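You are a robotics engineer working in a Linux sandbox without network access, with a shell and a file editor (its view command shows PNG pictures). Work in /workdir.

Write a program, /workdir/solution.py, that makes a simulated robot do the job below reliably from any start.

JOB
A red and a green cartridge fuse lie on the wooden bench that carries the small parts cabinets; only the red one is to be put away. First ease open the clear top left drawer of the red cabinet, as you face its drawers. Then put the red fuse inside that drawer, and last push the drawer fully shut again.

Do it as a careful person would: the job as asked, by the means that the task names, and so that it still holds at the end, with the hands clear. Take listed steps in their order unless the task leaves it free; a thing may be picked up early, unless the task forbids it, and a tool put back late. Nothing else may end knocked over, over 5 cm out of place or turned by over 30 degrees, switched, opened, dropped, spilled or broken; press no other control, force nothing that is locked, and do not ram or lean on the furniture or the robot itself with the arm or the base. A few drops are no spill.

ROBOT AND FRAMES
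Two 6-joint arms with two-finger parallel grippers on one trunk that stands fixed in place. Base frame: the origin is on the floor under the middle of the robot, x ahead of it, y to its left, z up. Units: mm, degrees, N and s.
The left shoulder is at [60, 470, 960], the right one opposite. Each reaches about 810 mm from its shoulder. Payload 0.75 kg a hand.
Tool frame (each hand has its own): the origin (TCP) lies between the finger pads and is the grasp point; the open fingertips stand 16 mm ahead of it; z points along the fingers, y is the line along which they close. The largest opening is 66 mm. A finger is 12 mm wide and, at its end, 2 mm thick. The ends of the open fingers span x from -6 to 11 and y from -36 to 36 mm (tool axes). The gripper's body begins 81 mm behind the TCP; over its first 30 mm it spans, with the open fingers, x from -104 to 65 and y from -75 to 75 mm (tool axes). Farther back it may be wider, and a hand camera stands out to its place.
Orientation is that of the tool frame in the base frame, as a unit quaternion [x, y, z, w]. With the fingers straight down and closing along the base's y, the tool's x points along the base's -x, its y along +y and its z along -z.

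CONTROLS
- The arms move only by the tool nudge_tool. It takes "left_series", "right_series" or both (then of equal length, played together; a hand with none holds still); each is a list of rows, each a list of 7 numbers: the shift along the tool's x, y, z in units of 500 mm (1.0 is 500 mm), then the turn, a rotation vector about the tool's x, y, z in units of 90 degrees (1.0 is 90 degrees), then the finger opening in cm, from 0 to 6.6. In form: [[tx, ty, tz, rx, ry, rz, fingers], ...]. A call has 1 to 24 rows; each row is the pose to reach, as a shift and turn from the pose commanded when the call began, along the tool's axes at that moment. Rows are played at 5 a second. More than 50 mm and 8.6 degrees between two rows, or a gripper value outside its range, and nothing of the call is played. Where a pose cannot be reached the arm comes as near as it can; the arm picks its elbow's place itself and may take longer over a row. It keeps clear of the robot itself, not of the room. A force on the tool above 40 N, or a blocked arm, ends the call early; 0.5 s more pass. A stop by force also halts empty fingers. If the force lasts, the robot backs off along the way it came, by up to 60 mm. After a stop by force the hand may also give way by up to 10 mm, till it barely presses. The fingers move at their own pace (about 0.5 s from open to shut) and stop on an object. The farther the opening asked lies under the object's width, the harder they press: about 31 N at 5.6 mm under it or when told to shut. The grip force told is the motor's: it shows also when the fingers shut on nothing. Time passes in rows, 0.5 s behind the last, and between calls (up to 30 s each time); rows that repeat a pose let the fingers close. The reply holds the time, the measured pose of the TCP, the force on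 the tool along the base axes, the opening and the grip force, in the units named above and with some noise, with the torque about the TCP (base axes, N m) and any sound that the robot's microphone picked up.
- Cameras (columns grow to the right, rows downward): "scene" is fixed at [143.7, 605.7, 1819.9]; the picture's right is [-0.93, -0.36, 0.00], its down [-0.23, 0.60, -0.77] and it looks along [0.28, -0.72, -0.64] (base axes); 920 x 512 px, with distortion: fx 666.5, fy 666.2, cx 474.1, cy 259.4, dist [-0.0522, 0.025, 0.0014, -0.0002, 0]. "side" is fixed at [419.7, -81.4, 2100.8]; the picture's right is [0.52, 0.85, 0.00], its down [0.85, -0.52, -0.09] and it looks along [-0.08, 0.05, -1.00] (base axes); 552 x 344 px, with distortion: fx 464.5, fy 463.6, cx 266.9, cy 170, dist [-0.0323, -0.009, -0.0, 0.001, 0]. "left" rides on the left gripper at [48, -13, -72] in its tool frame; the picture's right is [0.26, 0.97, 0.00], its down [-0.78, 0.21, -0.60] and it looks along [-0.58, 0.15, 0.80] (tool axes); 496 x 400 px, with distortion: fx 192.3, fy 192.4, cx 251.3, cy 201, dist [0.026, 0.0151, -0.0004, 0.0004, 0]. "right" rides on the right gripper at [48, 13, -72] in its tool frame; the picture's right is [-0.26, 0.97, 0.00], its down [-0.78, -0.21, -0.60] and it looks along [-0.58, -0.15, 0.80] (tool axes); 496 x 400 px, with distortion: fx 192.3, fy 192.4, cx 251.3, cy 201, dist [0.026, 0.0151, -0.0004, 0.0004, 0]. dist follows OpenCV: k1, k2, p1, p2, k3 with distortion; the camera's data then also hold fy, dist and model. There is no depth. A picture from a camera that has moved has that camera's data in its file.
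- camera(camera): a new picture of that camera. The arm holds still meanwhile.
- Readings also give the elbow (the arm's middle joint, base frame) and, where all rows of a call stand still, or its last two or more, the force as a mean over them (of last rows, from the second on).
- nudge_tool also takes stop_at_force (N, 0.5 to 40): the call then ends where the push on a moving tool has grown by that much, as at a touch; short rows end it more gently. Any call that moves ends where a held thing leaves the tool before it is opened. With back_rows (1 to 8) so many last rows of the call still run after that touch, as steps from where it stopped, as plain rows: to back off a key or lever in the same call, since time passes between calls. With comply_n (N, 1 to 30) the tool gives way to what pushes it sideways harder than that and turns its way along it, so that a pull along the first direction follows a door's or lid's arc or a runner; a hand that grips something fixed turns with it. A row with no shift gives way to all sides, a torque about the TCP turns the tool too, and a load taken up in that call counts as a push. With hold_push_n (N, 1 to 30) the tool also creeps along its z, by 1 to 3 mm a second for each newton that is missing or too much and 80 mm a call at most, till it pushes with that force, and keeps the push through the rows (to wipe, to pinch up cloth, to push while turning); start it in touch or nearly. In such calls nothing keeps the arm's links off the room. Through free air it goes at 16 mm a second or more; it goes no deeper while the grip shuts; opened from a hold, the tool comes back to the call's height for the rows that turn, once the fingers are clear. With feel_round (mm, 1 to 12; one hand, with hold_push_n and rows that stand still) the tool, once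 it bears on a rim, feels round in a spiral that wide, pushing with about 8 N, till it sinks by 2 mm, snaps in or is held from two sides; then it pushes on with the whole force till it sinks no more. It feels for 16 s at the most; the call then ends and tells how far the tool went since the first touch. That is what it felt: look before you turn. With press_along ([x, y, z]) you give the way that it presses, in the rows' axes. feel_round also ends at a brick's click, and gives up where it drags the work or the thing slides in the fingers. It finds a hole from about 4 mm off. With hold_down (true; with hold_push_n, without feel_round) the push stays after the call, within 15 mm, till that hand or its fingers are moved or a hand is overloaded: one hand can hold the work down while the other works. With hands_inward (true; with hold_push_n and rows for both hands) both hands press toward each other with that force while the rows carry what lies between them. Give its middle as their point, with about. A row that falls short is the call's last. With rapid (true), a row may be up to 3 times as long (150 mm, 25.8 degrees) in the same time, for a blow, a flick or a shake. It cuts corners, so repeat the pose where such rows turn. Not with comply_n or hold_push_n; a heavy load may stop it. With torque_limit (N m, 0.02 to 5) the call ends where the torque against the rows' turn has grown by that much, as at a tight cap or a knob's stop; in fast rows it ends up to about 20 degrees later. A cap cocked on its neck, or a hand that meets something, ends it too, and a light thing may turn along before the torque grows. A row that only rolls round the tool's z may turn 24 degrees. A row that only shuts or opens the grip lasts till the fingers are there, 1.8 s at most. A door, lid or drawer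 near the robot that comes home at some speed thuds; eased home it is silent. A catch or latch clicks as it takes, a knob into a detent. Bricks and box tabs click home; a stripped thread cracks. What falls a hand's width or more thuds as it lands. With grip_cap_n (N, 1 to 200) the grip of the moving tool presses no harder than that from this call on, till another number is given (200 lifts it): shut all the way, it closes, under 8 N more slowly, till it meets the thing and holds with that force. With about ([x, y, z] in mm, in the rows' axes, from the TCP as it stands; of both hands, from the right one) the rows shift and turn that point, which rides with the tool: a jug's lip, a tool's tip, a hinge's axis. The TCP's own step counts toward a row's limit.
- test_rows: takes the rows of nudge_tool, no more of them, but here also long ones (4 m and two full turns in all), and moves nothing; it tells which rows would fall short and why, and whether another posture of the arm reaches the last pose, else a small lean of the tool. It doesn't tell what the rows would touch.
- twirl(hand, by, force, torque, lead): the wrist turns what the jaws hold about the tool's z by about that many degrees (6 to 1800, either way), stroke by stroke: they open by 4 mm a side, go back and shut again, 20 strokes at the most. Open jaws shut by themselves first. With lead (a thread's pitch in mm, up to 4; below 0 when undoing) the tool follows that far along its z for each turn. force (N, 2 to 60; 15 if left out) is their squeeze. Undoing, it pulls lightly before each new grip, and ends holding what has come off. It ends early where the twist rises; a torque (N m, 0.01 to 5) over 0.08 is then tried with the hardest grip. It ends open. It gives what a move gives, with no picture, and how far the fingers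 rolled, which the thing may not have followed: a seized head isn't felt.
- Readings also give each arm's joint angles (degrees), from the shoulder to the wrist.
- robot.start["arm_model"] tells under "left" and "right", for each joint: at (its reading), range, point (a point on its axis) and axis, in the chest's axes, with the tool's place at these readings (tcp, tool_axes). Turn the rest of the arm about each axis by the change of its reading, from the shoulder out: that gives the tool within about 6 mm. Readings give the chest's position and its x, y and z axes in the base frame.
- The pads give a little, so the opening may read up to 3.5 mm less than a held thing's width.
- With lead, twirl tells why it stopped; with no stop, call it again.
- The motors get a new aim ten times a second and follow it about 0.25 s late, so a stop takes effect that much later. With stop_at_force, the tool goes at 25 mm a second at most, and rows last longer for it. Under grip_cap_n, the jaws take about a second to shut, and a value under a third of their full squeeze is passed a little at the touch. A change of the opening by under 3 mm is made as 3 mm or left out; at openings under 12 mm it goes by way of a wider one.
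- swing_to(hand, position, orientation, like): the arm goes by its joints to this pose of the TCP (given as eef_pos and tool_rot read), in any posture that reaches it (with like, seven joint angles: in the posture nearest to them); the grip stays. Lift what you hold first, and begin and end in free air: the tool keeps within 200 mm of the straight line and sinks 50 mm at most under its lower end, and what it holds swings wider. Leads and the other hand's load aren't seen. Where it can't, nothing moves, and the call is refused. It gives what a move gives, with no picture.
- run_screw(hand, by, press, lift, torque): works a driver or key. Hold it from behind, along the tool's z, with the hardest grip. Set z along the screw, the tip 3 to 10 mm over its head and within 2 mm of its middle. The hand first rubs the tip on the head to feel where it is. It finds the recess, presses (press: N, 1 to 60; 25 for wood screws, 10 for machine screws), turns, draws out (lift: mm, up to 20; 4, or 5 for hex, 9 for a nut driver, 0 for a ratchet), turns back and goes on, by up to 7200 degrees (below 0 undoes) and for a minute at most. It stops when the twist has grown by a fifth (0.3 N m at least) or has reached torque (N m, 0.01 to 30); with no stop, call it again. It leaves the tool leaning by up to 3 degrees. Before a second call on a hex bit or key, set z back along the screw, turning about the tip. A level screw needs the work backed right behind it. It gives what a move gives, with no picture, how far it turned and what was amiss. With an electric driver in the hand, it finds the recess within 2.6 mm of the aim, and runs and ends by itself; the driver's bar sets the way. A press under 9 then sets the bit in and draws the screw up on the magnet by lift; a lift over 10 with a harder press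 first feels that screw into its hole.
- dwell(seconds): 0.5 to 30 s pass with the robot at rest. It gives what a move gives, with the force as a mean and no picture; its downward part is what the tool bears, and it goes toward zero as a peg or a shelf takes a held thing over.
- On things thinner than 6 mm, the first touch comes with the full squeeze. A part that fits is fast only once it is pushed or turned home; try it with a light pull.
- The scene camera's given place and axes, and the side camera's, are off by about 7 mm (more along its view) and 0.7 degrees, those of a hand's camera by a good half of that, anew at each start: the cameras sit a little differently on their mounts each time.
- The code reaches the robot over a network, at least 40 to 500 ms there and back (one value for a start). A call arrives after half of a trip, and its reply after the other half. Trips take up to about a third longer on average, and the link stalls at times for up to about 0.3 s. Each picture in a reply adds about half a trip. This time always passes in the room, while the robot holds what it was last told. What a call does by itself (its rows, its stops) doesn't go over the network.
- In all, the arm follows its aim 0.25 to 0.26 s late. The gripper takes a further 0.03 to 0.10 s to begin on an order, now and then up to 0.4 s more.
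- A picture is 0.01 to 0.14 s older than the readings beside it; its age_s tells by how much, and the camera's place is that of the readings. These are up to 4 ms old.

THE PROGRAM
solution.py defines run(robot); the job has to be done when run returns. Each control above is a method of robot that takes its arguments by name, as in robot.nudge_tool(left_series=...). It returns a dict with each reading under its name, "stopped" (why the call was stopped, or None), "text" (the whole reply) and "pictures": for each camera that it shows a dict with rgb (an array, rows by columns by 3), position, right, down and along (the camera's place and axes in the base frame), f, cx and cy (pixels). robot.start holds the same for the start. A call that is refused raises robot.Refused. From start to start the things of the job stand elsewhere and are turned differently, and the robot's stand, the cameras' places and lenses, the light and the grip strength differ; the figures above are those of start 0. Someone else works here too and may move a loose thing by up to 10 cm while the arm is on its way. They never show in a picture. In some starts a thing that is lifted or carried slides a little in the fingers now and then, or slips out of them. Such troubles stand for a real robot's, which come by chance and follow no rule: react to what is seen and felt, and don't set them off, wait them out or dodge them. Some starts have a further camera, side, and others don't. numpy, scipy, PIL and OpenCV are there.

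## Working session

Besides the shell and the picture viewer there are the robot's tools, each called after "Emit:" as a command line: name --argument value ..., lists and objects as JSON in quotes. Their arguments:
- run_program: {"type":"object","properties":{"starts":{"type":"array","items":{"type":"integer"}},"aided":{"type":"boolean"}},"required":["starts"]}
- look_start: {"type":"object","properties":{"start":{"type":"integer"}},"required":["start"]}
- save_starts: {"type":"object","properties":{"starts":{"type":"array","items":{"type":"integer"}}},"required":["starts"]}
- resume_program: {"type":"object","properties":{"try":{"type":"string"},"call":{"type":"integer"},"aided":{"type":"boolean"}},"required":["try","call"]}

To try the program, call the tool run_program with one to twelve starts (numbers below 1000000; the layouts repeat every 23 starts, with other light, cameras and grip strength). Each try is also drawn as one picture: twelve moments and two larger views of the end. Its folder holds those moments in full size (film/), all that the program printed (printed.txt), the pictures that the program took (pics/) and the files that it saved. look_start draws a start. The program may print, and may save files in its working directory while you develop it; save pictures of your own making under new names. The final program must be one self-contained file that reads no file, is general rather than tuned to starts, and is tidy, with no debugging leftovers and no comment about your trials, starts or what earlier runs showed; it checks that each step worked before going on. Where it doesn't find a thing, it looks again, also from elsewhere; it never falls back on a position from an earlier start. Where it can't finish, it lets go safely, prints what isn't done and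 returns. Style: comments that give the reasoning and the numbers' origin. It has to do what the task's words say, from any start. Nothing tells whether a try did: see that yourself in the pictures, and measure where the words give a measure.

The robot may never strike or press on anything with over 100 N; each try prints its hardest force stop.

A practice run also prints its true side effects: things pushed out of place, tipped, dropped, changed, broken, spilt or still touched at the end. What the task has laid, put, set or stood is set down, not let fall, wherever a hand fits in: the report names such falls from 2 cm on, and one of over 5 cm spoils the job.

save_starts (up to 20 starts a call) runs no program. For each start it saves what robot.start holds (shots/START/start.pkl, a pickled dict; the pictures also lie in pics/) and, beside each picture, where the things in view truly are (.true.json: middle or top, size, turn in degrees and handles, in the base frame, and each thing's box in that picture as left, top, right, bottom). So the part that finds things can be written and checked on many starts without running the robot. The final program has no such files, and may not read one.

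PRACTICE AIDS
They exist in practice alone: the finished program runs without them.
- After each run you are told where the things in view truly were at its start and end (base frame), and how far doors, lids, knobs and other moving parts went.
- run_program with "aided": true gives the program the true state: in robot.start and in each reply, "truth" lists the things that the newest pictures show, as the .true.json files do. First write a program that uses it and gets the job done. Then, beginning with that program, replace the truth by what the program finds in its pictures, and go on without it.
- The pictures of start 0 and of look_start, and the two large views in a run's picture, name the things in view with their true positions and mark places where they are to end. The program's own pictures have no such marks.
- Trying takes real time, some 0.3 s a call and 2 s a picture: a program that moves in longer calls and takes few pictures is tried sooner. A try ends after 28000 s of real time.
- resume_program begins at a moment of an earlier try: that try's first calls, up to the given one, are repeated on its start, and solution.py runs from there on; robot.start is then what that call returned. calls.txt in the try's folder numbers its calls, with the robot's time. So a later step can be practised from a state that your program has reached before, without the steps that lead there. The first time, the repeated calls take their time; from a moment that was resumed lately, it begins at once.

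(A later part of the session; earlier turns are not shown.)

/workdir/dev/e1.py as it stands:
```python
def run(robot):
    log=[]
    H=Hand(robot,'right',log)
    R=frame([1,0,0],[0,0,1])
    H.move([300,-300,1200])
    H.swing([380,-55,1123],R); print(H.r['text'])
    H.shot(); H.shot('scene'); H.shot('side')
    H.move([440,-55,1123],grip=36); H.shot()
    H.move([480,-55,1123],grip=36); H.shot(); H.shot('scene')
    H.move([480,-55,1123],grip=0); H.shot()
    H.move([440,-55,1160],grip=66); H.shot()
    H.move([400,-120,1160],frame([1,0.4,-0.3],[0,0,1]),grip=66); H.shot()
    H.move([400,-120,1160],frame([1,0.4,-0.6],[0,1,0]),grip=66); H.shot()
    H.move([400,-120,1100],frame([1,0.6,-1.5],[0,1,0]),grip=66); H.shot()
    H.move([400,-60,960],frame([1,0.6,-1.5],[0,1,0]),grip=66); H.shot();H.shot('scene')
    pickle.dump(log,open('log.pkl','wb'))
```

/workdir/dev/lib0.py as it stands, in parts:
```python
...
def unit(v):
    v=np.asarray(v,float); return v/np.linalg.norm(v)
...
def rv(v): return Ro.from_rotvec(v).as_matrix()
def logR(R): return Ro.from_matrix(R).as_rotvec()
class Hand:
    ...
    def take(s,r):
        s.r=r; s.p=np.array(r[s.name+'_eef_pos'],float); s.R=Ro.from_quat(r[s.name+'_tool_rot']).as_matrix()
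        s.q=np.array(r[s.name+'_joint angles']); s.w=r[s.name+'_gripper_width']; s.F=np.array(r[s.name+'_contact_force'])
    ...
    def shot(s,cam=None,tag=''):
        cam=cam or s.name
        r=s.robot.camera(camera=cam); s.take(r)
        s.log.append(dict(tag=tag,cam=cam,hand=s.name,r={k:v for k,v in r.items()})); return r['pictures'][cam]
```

Emit:
run_program --starts '[0]' --aided true

```text
start 0: the program crashed; ended at 7 s after 3 calls; force stops 0; side effects: none; picture: runs/003_start0/film.png
truly, at the start (base frame, mm): top left connector cabinet drawer middle [613.0, -55.0, 1108.0], slid to 0.0 (shut 0.0, open 125.0); cartridge fuse middle [420.0, -23.0, 870.0], turned -157.0 degrees; top left terminal cabinet drawer middle [613.0, 395.0, 1108.0], slid to 0.0 (shut 0.0, open 125.0); wire nut middle [601.0, -363.0, 1103.0], turned 2.0 degrees; wire nut middle [603.0, -328.0, 1103.0], turned 3.0 degrees; top right connector cabinet drawer middle [613.0, -346.0, 1108.0], slid to 0.0 (shut 0.0, open 125.0); wire nut middle [597.0, -363.0, 1030.0], turned -4.0 degrees; second left terminal cabinet drawer middle [613.0, 395.0, 1035.0], slid to 0.0 (shut 0.0, open 125.0); second right connector cabinet drawer middle [613.0, -346.0, 1035.0], slid to 0.0 (shut 0.0, open 125.0); top second terminal cabinet drawer middle [613.0, 298.0, 1108.0], slid to 0.0 (shut 0.0, open 125.0); wire nut middle [610.0, -329.0, 1030.0], turned -5.0 degrees; third left terminal cabinet drawer middle [613.0, 395.0, 962.0], slid to 0.0 (shut 0.0, open 125.0); second second terminal cabinet drawer middle [613.0, 298.0, 1035.0], slid to 0.0 (shut 0.0, open 125.0); top third connector cabinet drawer middle [613.0, -249.0, 1108.0], slid to 0.0 (shut 0.0, open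 125.0); third right connector cabinet drawer middle [613.0, -346.0, 962.0], slid to 0.0 (shut 0.0, open 125.0); second third connector cabinet drawer middle [613.0, -249.0, 1035.0], slid to 0.0 (shut 0.0, open 125.0)
truly, at the end (base frame, mm): top left connector cabinet drawer middle [613.0, -55.0, 1108.0], slid to 0.0 (shut 0.0, open 125.0); cartridge fuse middle [420.0, -23.0, 870.0], turned -157.0 degrees; top left connector cabinet drawer inside top [614.0, -55.0, 1091.0], turned -90.0 degrees; second left connector cabinet drawer middle [613.0, -55.0, 1035.0], slid to 0.0 (shut 0.0, open 125.0); top second connector cabinet drawer middle [613.0, -152.0, 1108.0], slid to 0.0 (shut 0.0, open 125.0); wire nut middle [606.0, -135.0, 1030.0], turned -1.0 degrees; wire nut middle [597.0, -169.0, 1030.0], turned -4.0 degrees; second second connector cabinet drawer middle [613.0, -152.0, 1035.0], slid to 0.0 (shut 0.0, open 125.0); top right terminal cabinet drawer middle [613.0, 104.0, 1108.0], slid to 0.0 (shut 0.0, open 125.0); third left connector cabinet drawer middle [613.0, -55.0, 962.0], slid to 0.0 (shut 0.0, open 125.0); second right terminal cabinet drawer middle [613.0, 104.0, 1035.0], slid to 0.0 (shut 0.0, open 125.0); third second connector cabinet drawer middle [613.0, -152.0, 962.0], slid to 0.0 (shut 0.0, open 125.0); top third connector cabinet drawer middle [613.0, -249.0, 1108.0], slid to 0.0 (shut 0.0, open 125.0); second third connector cabinet drawer middle [613.0, -249.0, 1035.0], slid to 0.0 (shut 0.0, open 125.0); top left terminal cabinet drawer middle [613.0, 395.0, 1108.0], slid to 0.0 (shut 0.0, open 125.0); wire nut middle [605.0, -265.0, 1030.0], turned 6.0 degrees
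truly, parts that move: top left connector cabinet drawer slides from 0 (shut) to 125 (open) mm: 0 at the start, 0 to 0 on the way, 0 at the end; top left terminal cabinet drawer slides from 0 (shut) to 125 (open) mm: 0 at the start, 0 to 0 on the way, 0 at the end; top right connector cabinet drawer slides from 0 (shut) to 125 (open) mm: 0 at the start, 0 to 0 on the way, 0 at the end; second left terminal cabinet drawer slides from 0 (shut) to 125 (open) mm: 0 at the start, 0 to 0 on the way, 0 at the end; second right connector cabinet drawer slides from 0 (shut) to 125 (open) mm: 0 at the start, 0 to 0 on the way, 0 at the end; top second terminal cabinet drawer slides from 0 (shut) to 125 (open) mm: 0 at the start, 0 to 0 on the way, 0 at the end; third left terminal cabinet drawer slides from 0 (shut) to 125 (open) mm: 0 at the start, 0 to 0 on the way, 0 at the end; second second terminal cabinet drawer slides from 0 (shut) to 125 (open) mm: 0 at the start, 0 to 0 on the way, 0 at the end
move right t 1.9 p [ 298.9 -301.2 1198.2] err [-1.1 -1.2 -1.8] [-0.2  0.  -0.1] q [ 35.2  -6.6   0.   70.2   0.1 116.7  35.5] w 66.0 0.1 F [ -9.8  -7.7 -14.8] None []
swing right t 6.5 p [ 381.5  -54.6 1120.8] err [ 1.5  0.4 -2.2] [0.1 0.3 0.2] q [ 73.6  18.3   0.   92.1  84.3 -74.3  21.2] w 66.0 0.2 F [1.7 2.4 5.2] None []
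t: 6.5
left_eef_pos: [300.7, 470.1, 1158.3]
left_tool_rot: [-0.002, 1.0, -0.001, -0.003]
left_contact_force: [-0.1, -0.6, 0.5]
left_ft_torque: [0.08, 0.0, 0.04]
left_gripper_width: 66.0
left_finger_force: 0.0
left_joint angles: [-0.1, -19.2, 0.0, 90.7, 0.1, 108.9, 0.0]
left_elbow: [17.0, 470.1, 1263.1]
right_eef_pos: [381.5, -54.6, 1120.8]
right_tool_rot: [0.501, 0.502, 0.5, 0.497]
right_contact_force: [1.7, 2.4, 5.2]
right_ft_torque: [-0.07, 0.06, 0.35]
right_gripper_width: 66.0
right_finger_force: 0.2
right_joint angles: [73.6, 18.3, 0.0, 92.1, 84.3, -74.3, 21.2]
right_elbow: [102.0, -325.1, 1226.0]
chest position: [0.1, -0.0, 959.9]
chest axes: [[1.0, 0.0, 0.0], [0.0, 1.0, 0.0], [0.0, 0.0, 1.0]]
Traceback (most recent call last):
  File "solution.py", line 46, in run
    H.shot(); H.shot('scene'); H.shot('side')
    ~~~~~~^^
  File "solution.py", line 38, in shot
    r=s.robot.camera(camera=cam); s.take(r)
                                  ~~~~~~^^^
  File "solution.py", line 14, in take
    s.r=r; s.p=np.array(r[s.name+'_eef_pos'],float); s.R=Ro.from_quat(r[s.name+'_tool_rot']).as_matrix()
                        ~^^^^^^^^^^^^^^^^^^^
KeyError: 'right_eef_pos'
```

```bash
cd /workdir/dev; python3 - <<'E'
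s=open('lib0.py').read()
s=s.replace("r=s.robot.camera(camera=cam); s.take(r)","r=s.robot.camera(camera=cam)")
s=s.replace("r={k:v for k,v in r.items()})","r={k:v for k,v in r.items()},p=s.p,R=s.R,q=s.q,w=s.w)")
open('lib0.py','w').write(s)
E
cat lib0.py e1.py > ../solution.py
```

```text
(no output)
```

Emit:
run_program --starts '[0]'

```text
start 0: the program ran to its end; ended at 25 s after 23 calls; force stops 0; side effects: none; picture: runs/004_start0/film.png
truly, at the start (base frame, mm): top left connector cabinet drawer middle [613.0, -55.0, 1108.0], slid to 0.0 (shut 0.0, open 125.0); cartridge fuse middle [420.0, -23.0, 870.0], turned -157.0 degrees; top left terminal cabinet drawer middle [613.0, 395.0, 1108.0], slid to 0.0 (shut 0.0, open 125.0); wire nut middle [601.0, -363.0, 1103.0], turned 2.0 degrees; wire nut middle [603.0, -328.0, 1103.0], turned 3.0 degrees; top right connector cabinet drawer middle [613.0, -346.0, 1108.0], slid to 0.0 (shut 0.0, open 125.0); wire nut middle [597.0, -363.0, 1030.0], turned -4.0 degrees; second left terminal cabinet drawer middle [613.0, 395.0, 1035.0], slid to 0.0 (shut 0.0, open 125.0); second right connector cabinet drawer middle [613.0, -346.0, 1035.0], slid to 0.0 (shut 0.0, open 125.0); top second terminal cabinet drawer middle [613.0, 298.0, 1108.0], slid to 0.0 (shut 0.0, open 125.0); wire nut middle [610.0, -329.0, 1030.0], turned -5.0 degrees; third left terminal cabinet drawer middle [613.0, 395.0, 962.0], slid to 0.0 (shut 0.0, open 125.0); second second terminal cabinet drawer middle [613.0, 298.0, 1035.0], slid to 0.0 (shut 0.0, open 125.0); top third connector cabinet drawer middle [613.0, -249.0, 1108.0], slid to 0.0 (shut 0.0, open 125.0); third right connector cabinet drawer middle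 [613.0, -346.0, 962.0], slid to 0.0 (shut 0.0, open 125.0); second third connector cabinet drawer middle [613.0, -249.0, 1035.0], slid to 0.0 (shut 0.0, open 125.0)
truly, at the end (base frame, mm): top left connector cabinet drawer middle [613.0, -55.0, 1108.0], slid to 0.0 (shut 0.0, open 125.0); cartridge fuse middle [420.0, -23.0, 870.0], turned -157.0 degrees; top left connector cabinet drawer inside top [614.0, -55.0, 1091.0], turned -90.0 degrees; third left connector cabinet drawer middle [613.0, -55.0, 962.0], slid to 0.0 (shut 0.0, open 125.0); wire nut middle [604.0, -72.0, 884.0], turned 1.0 degrees; wire nut middle [608.0, -38.0, 884.0], turned -4.0 degrees; bottom left connector cabinet drawer middle [613.0, -55.0, 889.0], slid to 0.0 (shut 0.0, open 125.0); second left connector cabinet drawer middle [613.0, -55.0, 1035.0], slid to 0.0 (shut 0.0, open 125.0); wire nut middle [605.0, -134.0, 884.0], turned 4.0 degrees; wire nut middle [606.0, -135.0, 1030.0], turned -1.0 degrees; third second connector cabinet drawer middle [613.0, -152.0, 962.0], slid to 0.0 (shut 0.0, open 125.0); wire nut middle [597.0, -169.0, 1030.0], turned -4.0 degrees; bottom second connector cabinet drawer middle [613.0, -152.0, 889.0], slid to 0.0 (shut 0.0, open 125.0); second second connector cabinet drawer middle [613.0, -152.0, 1035.0], slid to 0.0 (shut 0.0, open 125.0); cartridge fuse middle [440.0, 175.0, 870.0], turned -180.0 degrees; third right terminal cabinet drawer middle [613.0, 104.0, 962.0], slid to 0.0 (shut 0.0, open 125.0)
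truly, parts that move: top left connector cabinet drawer slides from 0 (shut) to 125 (open) mm: 0 at the start, 0 to 0 on the way, 0 at the end; top left terminal cabinet drawer slides from 0 (shut) to 125 (open) mm: 0 at the start, 0 to 0 on the way, 0 at the end; top right connector cabinet drawer slides from 0 (shut) to 125 (open) mm: 0 at the start, 0 to 0 on the way, 0 at the end; second left terminal cabinet drawer slides from 0 (shut) to 125 (open) mm: 0 at the start, 0 to 0 on the way, 0 at the end; second right connector cabinet drawer slides from 0 (shut) to 125 (open) mm: 0 at the start, 0 to 0 on the way, 0 at the end; top second terminal cabinet drawer slides from 0 (shut) to 125 (open) mm: 0 at the start, 0 to 0 on the way, 0 at the end; third left terminal cabinet drawer slides from 0 (shut) to 125 (open) mm: 0 at the start, 0 to 0 on the way, 0 at the end; second second terminal cabinet drawer slides from 0 (shut) to 125 (open) mm: 0 at the start, 0 to 0 on the way, 0 at the end
move right t 1.8 p [ 298.9 -301.2 1198.6] err [-1.1 -1.2 -1.4] [-0.2  0.  -0.1] q [ 35.2  -6.5   0.   70.1   0.1 116.8  35.5] w 66.0 0.1 F [ -9.7  -7.6 -14.7] None []
swing right t 6.5 p [ 381.2  -54.4 1120.7] err [ 1.2  0.6 -2.3] [-0.1  0.2  0.3] q [ 73.7  18.3   0.   92.1  84.3 -74.3  21.1] w 66.0 0.2 F [1.3 1.1 4.9] None []
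t: 6.5
left_eef_pos: [300.7, 470.1, 1158.3]
left_tool_rot: [-0.002, 1.0, -0.001, -0.003]
left_contact_force: [-0.1, -0.6, 0.5]
left_ft_torque: [0.08, 0.0, 0.04]
left_gripper_width: 66.0
left_finger_force: 0.0
left_joint angles: [-0.1, -19.2, 0.0, 90.7, 0.1, 108.9, 0.0]
left_elbow: [17.0, 470.1, 1263.1]
right_eef_pos: [381.2, -54.4, 1120.7]
right_tool_rot: [0.499, 0.502, 0.5, 0.498]
right_contact_force: [1.3, 1.1, 4.9]
right_ft_torque: [-0.04, 0.05, 0.34]
right_gripper_width: 66.0
right_finger_force: 0.2
right_joint angles: [73.7, 18.3, 0.0, 92.1, 84.3, -74.3, 21.1]
right_elbow: [102.0, -325.1, 1226.0]
chest position: [0.1, -0.0, 959.9]
chest axes: [[1.0, 0.0, 0.0], [0.0, 1.0, 0.0], [0.0, 0.0, 1.0]]
move right t 8.8 p [ 437.3  -55.4 1112.9] err [ -2.7  -0.4 -10.1] [-0.4  0.9 -0.1] q [ 66.8  22.2   0.   87.2  82.9 -67.9  20.1] w 36.0 0.1 F [ -8.3 -15.6  -1.5] None []
move right t 10.2 p [ 477.7  -56.5 1112.6] err [ -2.3  -1.5 -10.4] [-0.4  0.9 -0.1] q [ 62.2  25.2   0.   82.3  81.9 -63.4  18.8] w 36.0 0.0 F [-10.2 -15.6  -1.6] None []
move right t 12.0 p [ 478.6  -55.1 1113. ] err [ -1.4  -0.1 -10. ] [-0.6  0.8  0. ] q [ 62.2  25.4   0.   81.9  81.9 -63.3  18.5] w 0.0 24.2 F [ -9.4 -16.4  -2.6] None []
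move right t 13.5 p [ 443.2  -48.4 1134.5] err [  3.2   6.6 -25.5] [-2.2  1.4 -0.1] q [ 66.4  22.4   0.   82.1  85.2 -66.8  13. ] w 66.0 0.1 F [ 6.7 13.8 -2. ] None []
move right t 15.6 p [ 402.9 -114.1 1145. ] err [  2.9   5.9 -15. ] [-1.5  0.8 -0.3] q [ 60.1  -4.2   0.  105.9 102.5 -38.1  -3.7] w 66.0 0.1 F [ 6.3 13.8  1.9] None []
move right t 19.5 p [ 399.7 -122.6 1153.1] err [-0.3 -2.6 -6.9] [-0.3  0.7 -0.3] q [  57.8   -4.5    0.    96.7  132.6  -44.3 -111. ] w 66.0 0.1 F [ -6.7 -12.3  -7.4] None []
move right t 21.6 p [ 397.3 -121.  1093.9] err [-2.7 -1.  -6.1] [-0.8  0.4  0.1] q [  50.9    2.2    0.    88.7  165.3  -54.8 -130.4] w 66.0 0.0 F [-10.1 -11.6  -8. ] None []
move right t 23.8 p [401.6 -61.8 959. ] err [ 1.6 -1.8 -1. ] [-0.3  0.5 -0.4] q [  55.6   16.5    0.    95.7  154.2  -36.1 -113. ] w 66.0 0.1 F [1.5 2.1 6.4] None []
```

```bash
cd /workdir; ls runs/004_start0 runs/004_start0/pics | head -60; cat runs/004_start0/calls.txt | cut -c1-150 | head -8; python3 -c "
import cv2,numpy as np,pickle
L=pickle.load(open('runs/004_start0/log.pkl','rb'))
ims=[l['r']['pictures']['right']['rgb'][:,:,::-1] for l in L if l['cam']=='right']
print(L[0]['r'].keys(), L[0]['r']['text'])
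ims=[cv2.resize(i,None,fx=1.3,fy=1.3,interpolation=cv2.INTER_CUBIC) for i in ims]
ims+= [ims[0]*0]*(9-len(ims))
cv2.imwrite('v/a.png',np.vstack([np.hstack(ims[i:i+3]) for i in (0,3,6)]))
ims=[l['r']['pictures']['scene']['rgb'][:,:,::-1] for l in L if l['cam']=='scene']
cv2.imwrite('v/b.png',np.hstack([cv2.resize(i[150:480,340:700],None,fx=1.8,fy=1.8,interpolation=cv2.INTER_CUBIC) for i in ims]))
"
```

```text
runs/004_start0:
calls.txt
film
film.png
log.pkl
pics
printed.txt
solution.py

runs/004_start0/pics:
000_left.json
000_left.png
000_right.json
000_right.png
000_scene.json
000_scene.png
000_side.json
000_side.png
004_right.json
004_right.png
005_scene.json
005_scene.png
006_side.json
006_side.png
008_right.json
008_right.png
010_right.json
010_right.png
011_scene.json
011_scene.png
013_right.json
013_right.png
015_right.json
015_right.png
017_right.json
017_right.png
020_right.json
020_right.png
023_right.json
023_right.png
025_right.json
025_right.png
026_scene.json
026_scene.png
1 1.8 s nudge_tool
2 6.5 s swing_to
3 6.7 s camera
4 7.1 s camera
5 7.5 s camera
6 8.8 s nudge_tool
7 9.0 s camera
8 10.2 s nudge_tool
dict_keys(['stopped', 'text', 'taken', 'pictures']) taken
```

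View /workdir/v/a.png

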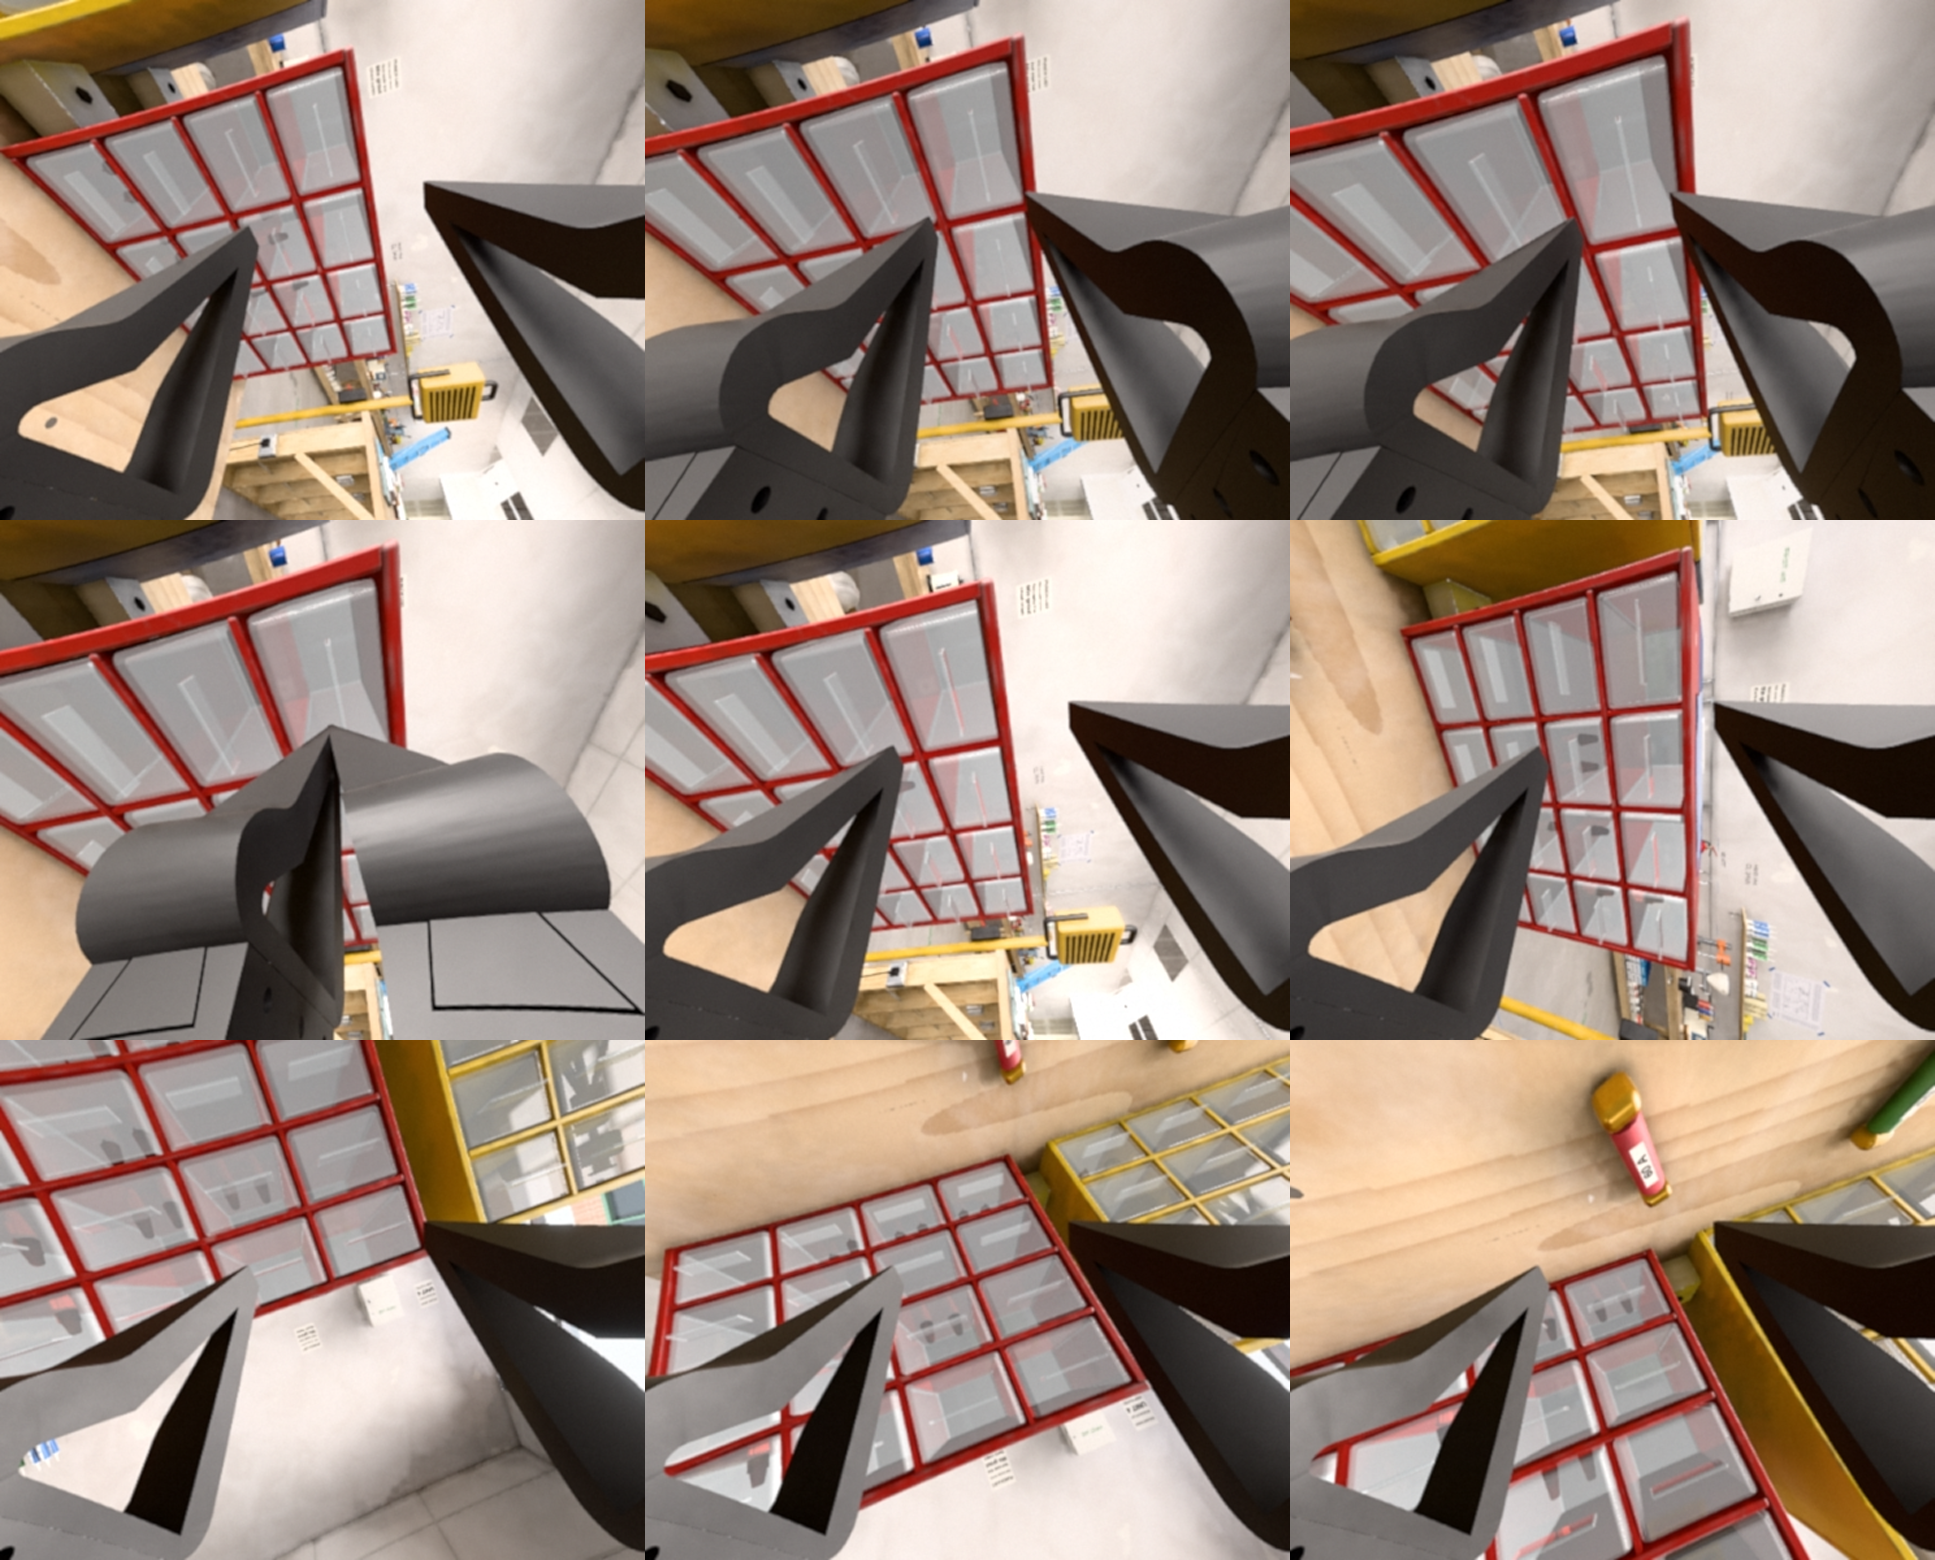

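View /workdir/v/b.png

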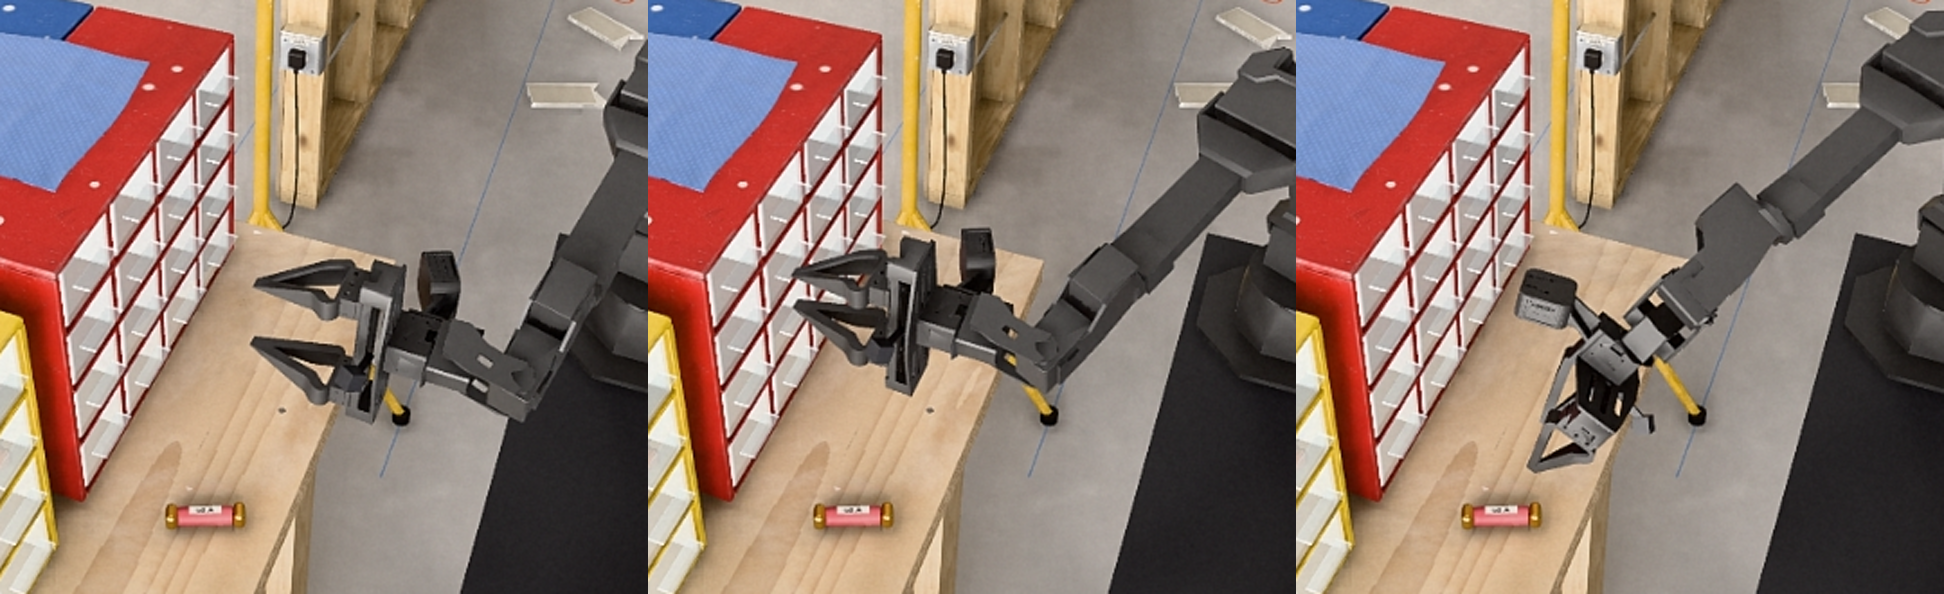

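```bash
cd /workdir/dev; cat > kin.py <<'E'
class Kin:
    """6-joint arm with a spherical wrist, from robot.start['arm_model']."""
    USED=[0,1,3,4,5,6]
    def __init__(s,start,name):
        m=start['arm_model'][name]; u=s.USED
        C=np.array(start['chest axes'],float).T; c=np.array(start['chest position'],float)
        s.at=np.radians(np.array(m['at'])[u]); s.lim=np.radians(np.array(m['range'])[u])
        s.pt=np.array(m['point'])[u]@C.T+c; s.ax=np.array([unit(a) for a in np.array(m['axis'])[u]])@C.T
        s.p0=C@np.array(m['tcp'])+c; U,_,V=np.linalg.svd(C@np.array(m['tool_axes']).T); s.R0=U@V
    def chain(s,q):
        R=np.eye(3); t=np.zeros(3); P=[];A=[]
        for a,p,d in zip(s.ax,s.pt,q-s.at):
            P.append(R@p+t); A.append(R@a); Q=rv(a*d); t=t+R@(p-Q@p); R=R@Q
        return R@s.p0+t,R@s.R0,np.array(P),np.array(A)
    def jac(s,q):
        p,R,P,A=s.chain(q); return np.vstack([np.cross(A,p-P).T,A.T])
    def ik(s,p,R,q):
        q=np.array(q,float)
        for _ in range(30):
            a,B,P,A=s.chain(q); e=np.r_[p-a,200*logR(R@B.T)]
            if np.linalg.norm(e)<0.01: break
            J=np.vstack([np.cross(A,a-P).T,200*A.T]); d=np.linalg.solve(J.T@J+4*np.eye(6),J.T@e); q+=d*min(1,0.4/np.abs(d).max())
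        return q
E
cat > an1.py <<'E'
exec(open('lib0.py').read()); exec(open('kin.py').read())
import re,sys
np.set_printoptions(precision=2)
st=pickle.load(open('../shots/0/start.pkl','rb')); K=Kin(st,'right')
num=lambda s:np.array([float(x) for x in s.split()])
prev=K.at
for l in open(sys.argv[1]):
    if not l.startswith(('move','swing')): continue
    a=re.findall(r'\[([^\]]*)\]',l); p,e,w,q,F=[num(x) for x in a[:5]]
    q=np.radians(q[K.USED]); pf,Rf,_,_=K.chain(q)
    qc=K.ik(pf-e,rv(-np.radians(w))@Rf,q)
    print('fk-read',pf-p,'dq',np.degrees(q-qc),'moved',np.degrees(qc-prev).round(0),'tau',K.jac(q)[:3].T@F/1000); prev=qc
E
python3 an1.py ../runs/004_start0/printed.txt
```

```text
fk-read [ 0.15  0.02 -0.25] dq [ 0.04 -0.37  0.71 -0.18 -0.22  0.06] moved [ 35.  13. -21.   0.   8.  35.] tau [-0.18  1.37  4.75 -0.11  2.44  0.  ]
fk-read [-0.16  0.13 -0.24] dq [-0.17  0.09  0.19 -0.06  0.48  0.18] moved [  39.   24.   23.   84. -192.  -15.] tau [-0.19 -2.17 -1.81 -0.96 -0.15 -0.  ]
fk-read [ 0.34 -0.01 -0.83] dq [ 0.31  0.23  1.03  0.55 -0.24  0.56] moved [-7.  4. -6. -2.  7. -1.] tau [-2.45 -1.88  2.36  1.3  -2.8  -0.  ]
fk-read [ 0.24 -0.22  0.23] dq [ 0.18  0.02  1.41  0.34 -0.19  0.72] moved [-4.  3. -5. -1.  4. -1.] tau [-2.3  -1.94  2.33  1.21 -2.83 -0.  ]
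fk-read [-0.11 -0.25  0.4 ] dq [ 0.14  0.27  0.99  0.27 -0.07  0.4 ] moved [ 0. -0.  0.  0. -0.  0.] tau [-2.96 -1.44  2.72  1.41 -2.92 -0.  ]
fk-read [ 0.65 -0.29  0.08] dq [-0.02  2.43  0.25  0.37  0.01  0.11] moved [ 4. -5.  1.  3. -4. -5.] tau [ 2.47  3.76 -0.49 -0.34  2.76  0.  ]
fk-read [ 0.63 -0.19 -0.43] dq [ 0.22  2.01 -0.15 -0.31 -0.48  0.44] moved [ -7. -26.  24.  18.  29. -17.] tau [ 2.5   1.88 -2.64 -0.55  2.16 -0.  ]
fk-read [ 0.36 -0.38 -0.73] dq [-0.19 -0.11  1.    0.17  0.11  0.37] moved [  -2.    2.  -10.   30.   -7. -107.] tau [-1.86  0.82  4.8   0.73 -2.77  0.  ]
fk-read [ 0.05  0.13 -0.82] dq [ 0.28 -0.02  0.88 -0.32 -0.05  0.21] moved [ -7.   7.  -8.  33. -10. -19.] tau [-0.39  1.82  5.83  0.42 -3.39  0.  ]
fk-read [-0.03 -0.35 -0.73] dq [-0.31  0.2  -0.35  0.68 -0.61 -0.52] moved [  5.  14.   8. -12.  19.  18.] tau [ 0.11 -3.39 -3.18 -0.36  1.   -0.  ]
```

```bash
cd /workdir; python3 -c "
import cv2,numpy as np
a=cv2.imread('runs/004_start0/pics/017_right.png'); b=cv2.imread('runs/004_start0/pics/010_right.png')
cv2.imwrite('v/a.png',np.hstack([cv2.resize(a[10:360,60:340],None,fx=3,fy=3,interpolation=cv2.INTER_CUBIC),cv2.resize(b[0:350,60:340],None,fx=3,fy=3,interpolation=cv2.INTER_CUBIC)]))
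"
```

```text
(no output)
```

View /workdir/v/a.png

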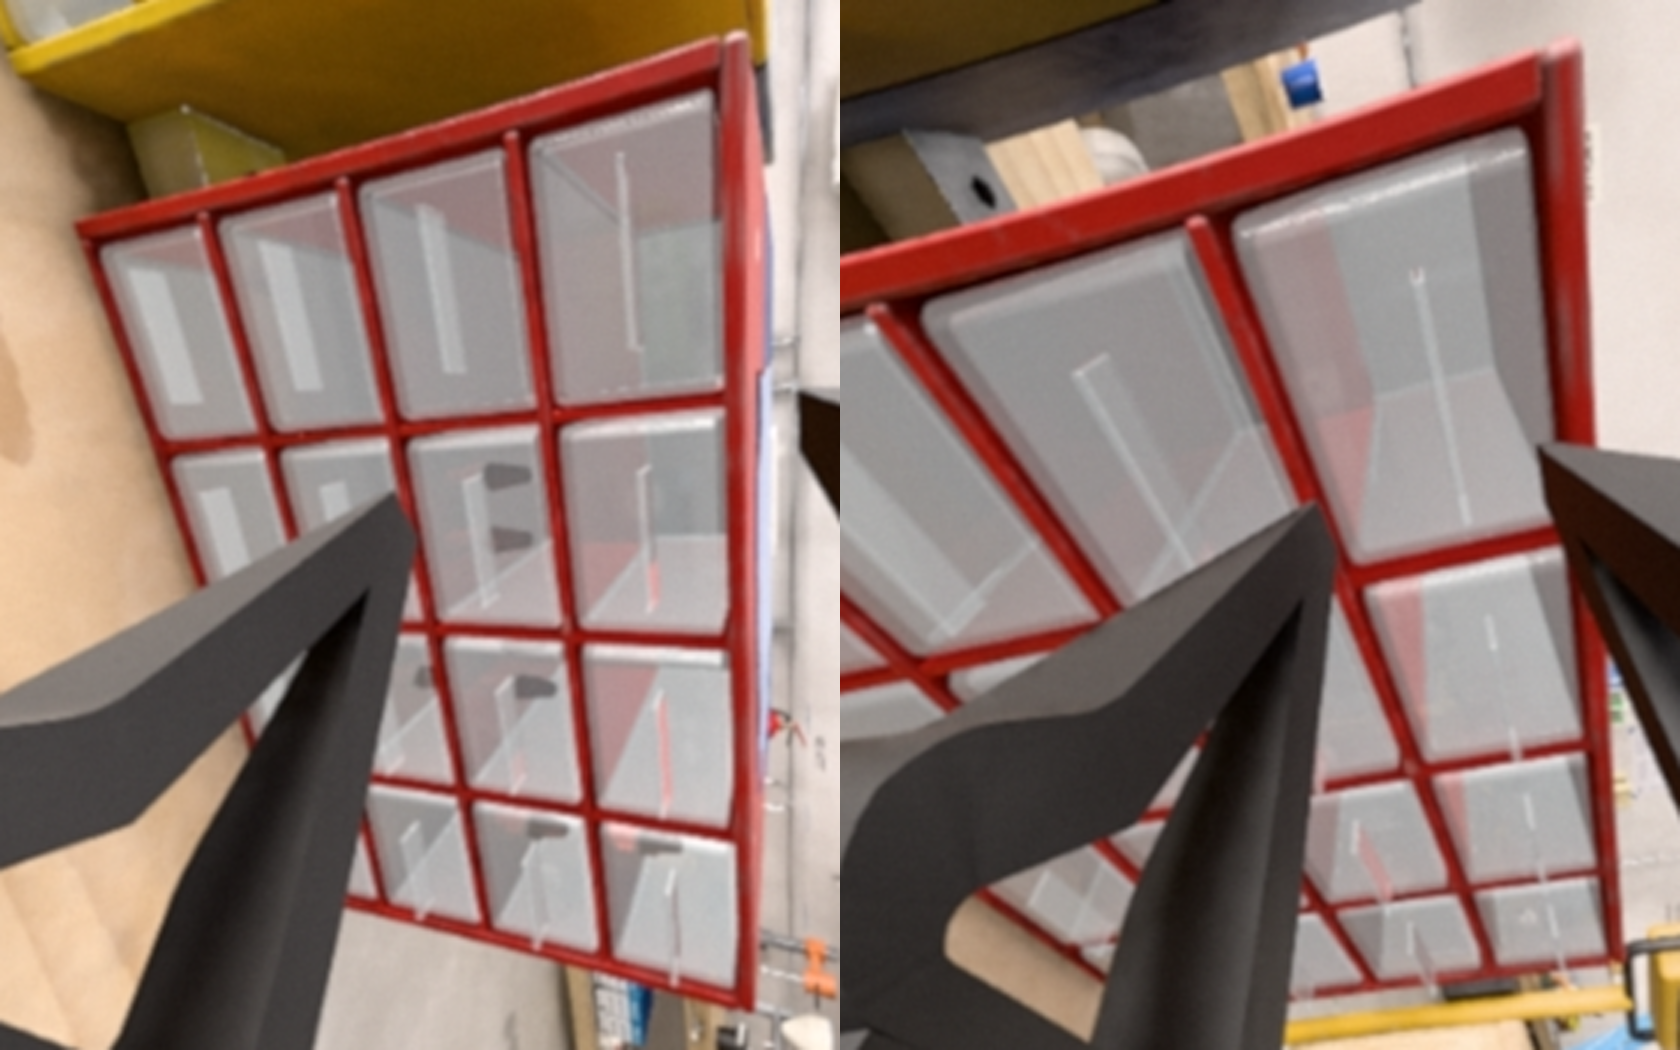

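```bash
cd /workdir/dev; cat > vis0.py <<'E'
from scipy.optimize import least_squares
from scipy.ndimage import map_coordinates
class View:
    def __init__(s,pic):
        s.rgb=pic['rgb']; s.h,s.w=s.rgb.shape[:2]
        U,_,V=np.linalg.svd(np.column_stack([pic['right'],pic['down'],pic['along']])); s.R=U@V; s.t=np.array(pic['position'],float)
        s.K=np.array([[pic['f'],0,pic['cx']],[0,pic.get('fy',pic['f']),pic['cy']],[0,0,1.]]); s.dist=np.array(pic.get('dist',np.zeros(5)),float)
        f=s.rgb.astype(np.float32); s.red=np.clip((f[...,0]-f[...,1:].max(2))/(f[...,0]+25),0,1)
    def pix(s,C):
        z=np.maximum(C[...,2],1); x=C[...,0]/z; y=C[...,1]/z; r=np.minimum(x*x+y*y,4); k1,k2,p1,p2,k3=s.dist
        g=1+r*(k1+r*(k2+r*k3))
        u=s.K[0,0]*(x*g+2*p1*x*y+p2*(r+2*x*x))+s.K[0,2]; v=s.K[1,1]*(y*g+p1*(r+2*y*y)+2*p2*x*y)+s.K[1,2]
        ok=(C[...,2]>10)&(r<4)&(u>1)&(u<s.w-2)&(v>1)&(v<s.h-2)
        return np.stack([u,v],-1),ok
    def project(s,P): return s.pix((np.asarray(P,float)-s.t)@s.R)
    def rays(s,uv):
        n=cv2.undistortPointsIter(np.asarray(uv,float).reshape(-1,1,2),s.K,s.dist,None,None,(3,30,1e-9)).reshape(-1,2)
        return np.c_[n,np.ones(len(n))]@s.R.T
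def cell_edges(hw=45,zt=28,zb=-37):
    P=[];N=[]
    for i in range(4):
        for j in range(4):
            c=np.array([0,-97*j,-73*i])
            for y in np.linspace(-36,36,5):
                P+=[c+[0,y,zt],c+[0,y,zb]]; N+=[[0,0,1],[0,0,-1]]
            for z in np.linspace(zb+9,zt-9,4):
                P+=[c+[0,hw,z],c+[0,-hw,z]]; N+=[[0,1,0],[0,-1,0]]
    return np.array(P,float),np.array(N,float)
EP,EN=cell_edges()
def coarse(v,Rc,tc,piv,sr,st,rng):
    # camera pose in cabinet frame
    d=cv2.distanceTransform((v.red<0.42).astype(np.uint8),cv2.DIST_L2,3)
    bar=(EP+3.5*EN)[::2]; 
    bar=(EP+3.5*EN)[np.arange(len(EP))%3==0]; cell=(EP-20*EN)[np.arange(len(EP))%3==0]
    X=np.zeros((1,6)); sig=np.r_[[sr]*3,[st]*3]
    for n,k,px in ((5000,1,8),(2500,.3,5),(2000,.12,3)):
        near=np.exp(-d/px)
        X=np.r_[X,X[rng.integers(len(X),size=n)]+rng.normal(size=(n,6))*sig*k]
        Q=Ro.from_rotvec(X[:,:3]).as_matrix(); R=Q@Rc; t=Q@(tc-piv)+piv+X[:,3:]
        val=[]
        for P in (bar,cell):
            uv,ok=v.pix((P[None]-t[:,None])@R); uv=np.where(ok[...,None],uv+.5,0).astype(int); val.append((near[uv[...,1],uv[...,0]],ok))
        sc=((val[0][0]-val[1][0])*(val[0][1]&val[1][1])).sum(1)-0.5*((X/sig)**2).sum(1)*0.5
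        o=np.argsort(-sc)[:40]; X=X[o]
    return R[o[0]],t[o[0]],sc[o[0]]
def refine(v,R,t,EP=EP,EN=EN):
    sm=cv2.GaussianBlur(v.red,(0,0),0.7)
    for reach in (6,4,3,2.5):
        a,ok=v.pix((EP-t)@R); T=np.cross(EN,[1,0,0]); b,_=v.pix((EP+T-t)@R); c,_=v.pix((EP+EN-t)@R)
        n=(b-a)[:,::-1]*[1,-1]; n/=np.linalg.norm(n,axis=1)[:,None]+1e-9; n*=np.sign((n*(c-a)).sum(1))[:,None]
        s=np.arange(-reach-1,reach+1.01,.25); uv=a[:,None]+n[:,None]*s[None,:,None]
        pr=map_coordinates(sm,[uv[...,1],uv[...,0]],order=1,mode='nearest')
        g=pr[:,8:]-pr[:,:-8]; k=g.argmax(1); i=np.arange(len(k))
        good=ok&(g[i,k]>0.16)&(k>0)&(k<g.shape[1]-1)&(pr[i,np.minimum(k+10,len(s)-1)]>0.35)
        m=(a+n*s[4:-4][k][:,None])[good]; nn=n[good]; P=EP[good]
        def res(x): return ((v.pix((P-t-x[3:])@(rv(x[:3])@R))[0]-m)*nn).sum(1)
        o=least_squares(res,np.zeros(6),loss='cauchy',f_scale=0.6,x_scale=[.01]*3+[2]*3)
        R=rv(o.x[:3])@R; t=t+o.x[3:]
    cov=np.linalg.inv(o.jac.T@o.jac)*0.25
    return R,t,(np.abs(o.fun)<1).sum(),ok.sum(),np.sqrt(np.diag(cov)),o.fun,good
E
cat > an2.py <<'E'
exec(open('lib0.py').read()); exec(open('vis0.py').read())
import sys,time
L=pickle.load(open(sys.argv[1],'rb')); O=np.array([538,-55,1123.]); rng=np.random.default_rng(0)
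out=[];fits=[]
for l in L:
    if l['cam']!=l['hand']: continue
    v=View(l['r']['pictures'][l['cam']]); t0=time.time()
    R,t,sc=coarse(v,v.R,v.t-O,l['p']-O,np.radians(3.5),8,rng)
    R,t,n,m,sd,f,good=refine(v,R,t)
    dR=R@v.R.T; p=dR@(l['p']-v.t)+t+O
    print('sc %.0f'%sc,n,m,'drot',np.degrees(logR(dR)),'dp',p-l['p'],'sd',np.degrees(sd[:3]).round(2),sd[3:],'bias',[round(float(np.median(f[(EN[good]==e).all(1)])),2) for e in ([0,1,0],[0,-1,0],[0,0,1],[0,0,-1])],'%.1fs'%(time.time()-t0))
    fits.append((v,R,t))
    # rectify
    ys,zs=np.meshgrid(np.arange(70,-160,-.5),np.arange(55,-130,-.5)); uv,ok=v.pix((np.stack([ys*0,ys,zs],-1)-t)@R)
    im=cv2.remap(v.rgb[:,:,::-1],uv[...,0].astype('f4'),uv[...,1].astype('f4'),cv2.INTER_CUBIC).copy()
    for P in EP: cv2.circle(im,(int((70-P[1])*2),int((55-P[2])*2)),1,(0,255,0),-1)
    out.append(im)
out+=[out[0]*0]*(-len(out)%3)
cv2.imwrite('../v/a.png',np.vstack([np.hstack(out[i:i+3]) for i in range(0,len(out),3)]))
E
python3 an2.py ../runs/004_start0/log.pkl
```

```text
sc 71 223 288 drot [-0.5 -2.3 -0.6] dp [-16.4  -3.7   1.7] sd [0.1 0.1 0.1] [0.5 0.4 0.5] bias [0.03, 0.12, 0.01, -0.01] 0.2s
sc 59 160 283 drot [-0.8 -2.1 -0.7] dp [-15.   -3.9   1.8] sd [0.1 0.1 0.1] [0.5 0.3 0.4] bias [0.0, -0.01, 0.02, -0.0] 0.1s
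sc 53 136 277 drot [-0.8 -2.1 -0.7] dp [-15.1  -3.1   2.3] sd [0.1 0.1 0.1] [0.3 0.3 0.4] bias [-0.04, 0.04, 0.36, 0.11] 0.1s
sc 28 72 277 drot [-1.1 -1.8 -1.1] dp [-12.7  -3.6   1.7] sd [0.1 0.1 0.1] [0.6 0.4 0.3] bias [0.07, 0.33, 0.09, 0.03] 0.1s
sc 61 177 281 drot [-0.8 -1.9 -1. ] dp [-14.2  -4.8   1.6] sd [0.1 0.1 0.1] [0.4 0.3 0.3] bias [-0.02, 0.01, 0.01, -0.0] 0.1s
sc 75 201 288 drot [-1.5 -1.9 -0.8] dp [-12.5  -4.5  -1.2] sd [0.1 0.1 0.1] [0.4 0.5 0.4] bias [-0.51, 0.01, -0.25, -0.23] 0.1s
sc 51 149 184 drot [-2.2 -1.6 -1. ] dp [-11.8  -6.2   0.2] sd [0.1 0.1 0.1] [0.4 0.6 0.5] bias [0.01, -0.12, 0.01, 0.03] 0.1s
sc 72 199 281 drot [-2.8 -0.8 -0. ] dp [-12.3  -5.9  -3.9] sd [0.1 0.1 0.1] [0.3 0.4 0.5] bias [-0.01, -0.01, 0.23, -0.0] 0.1s
sc 35 76 165 drot [-2.8 -0.9  0.4] dp [-11.   -6.3  -3.2] sd [0.1 0.3 0.1] [0.3 0.6 1.3] bias [-0.12, -0.24, -0.02, 0.0] 0.1s
```

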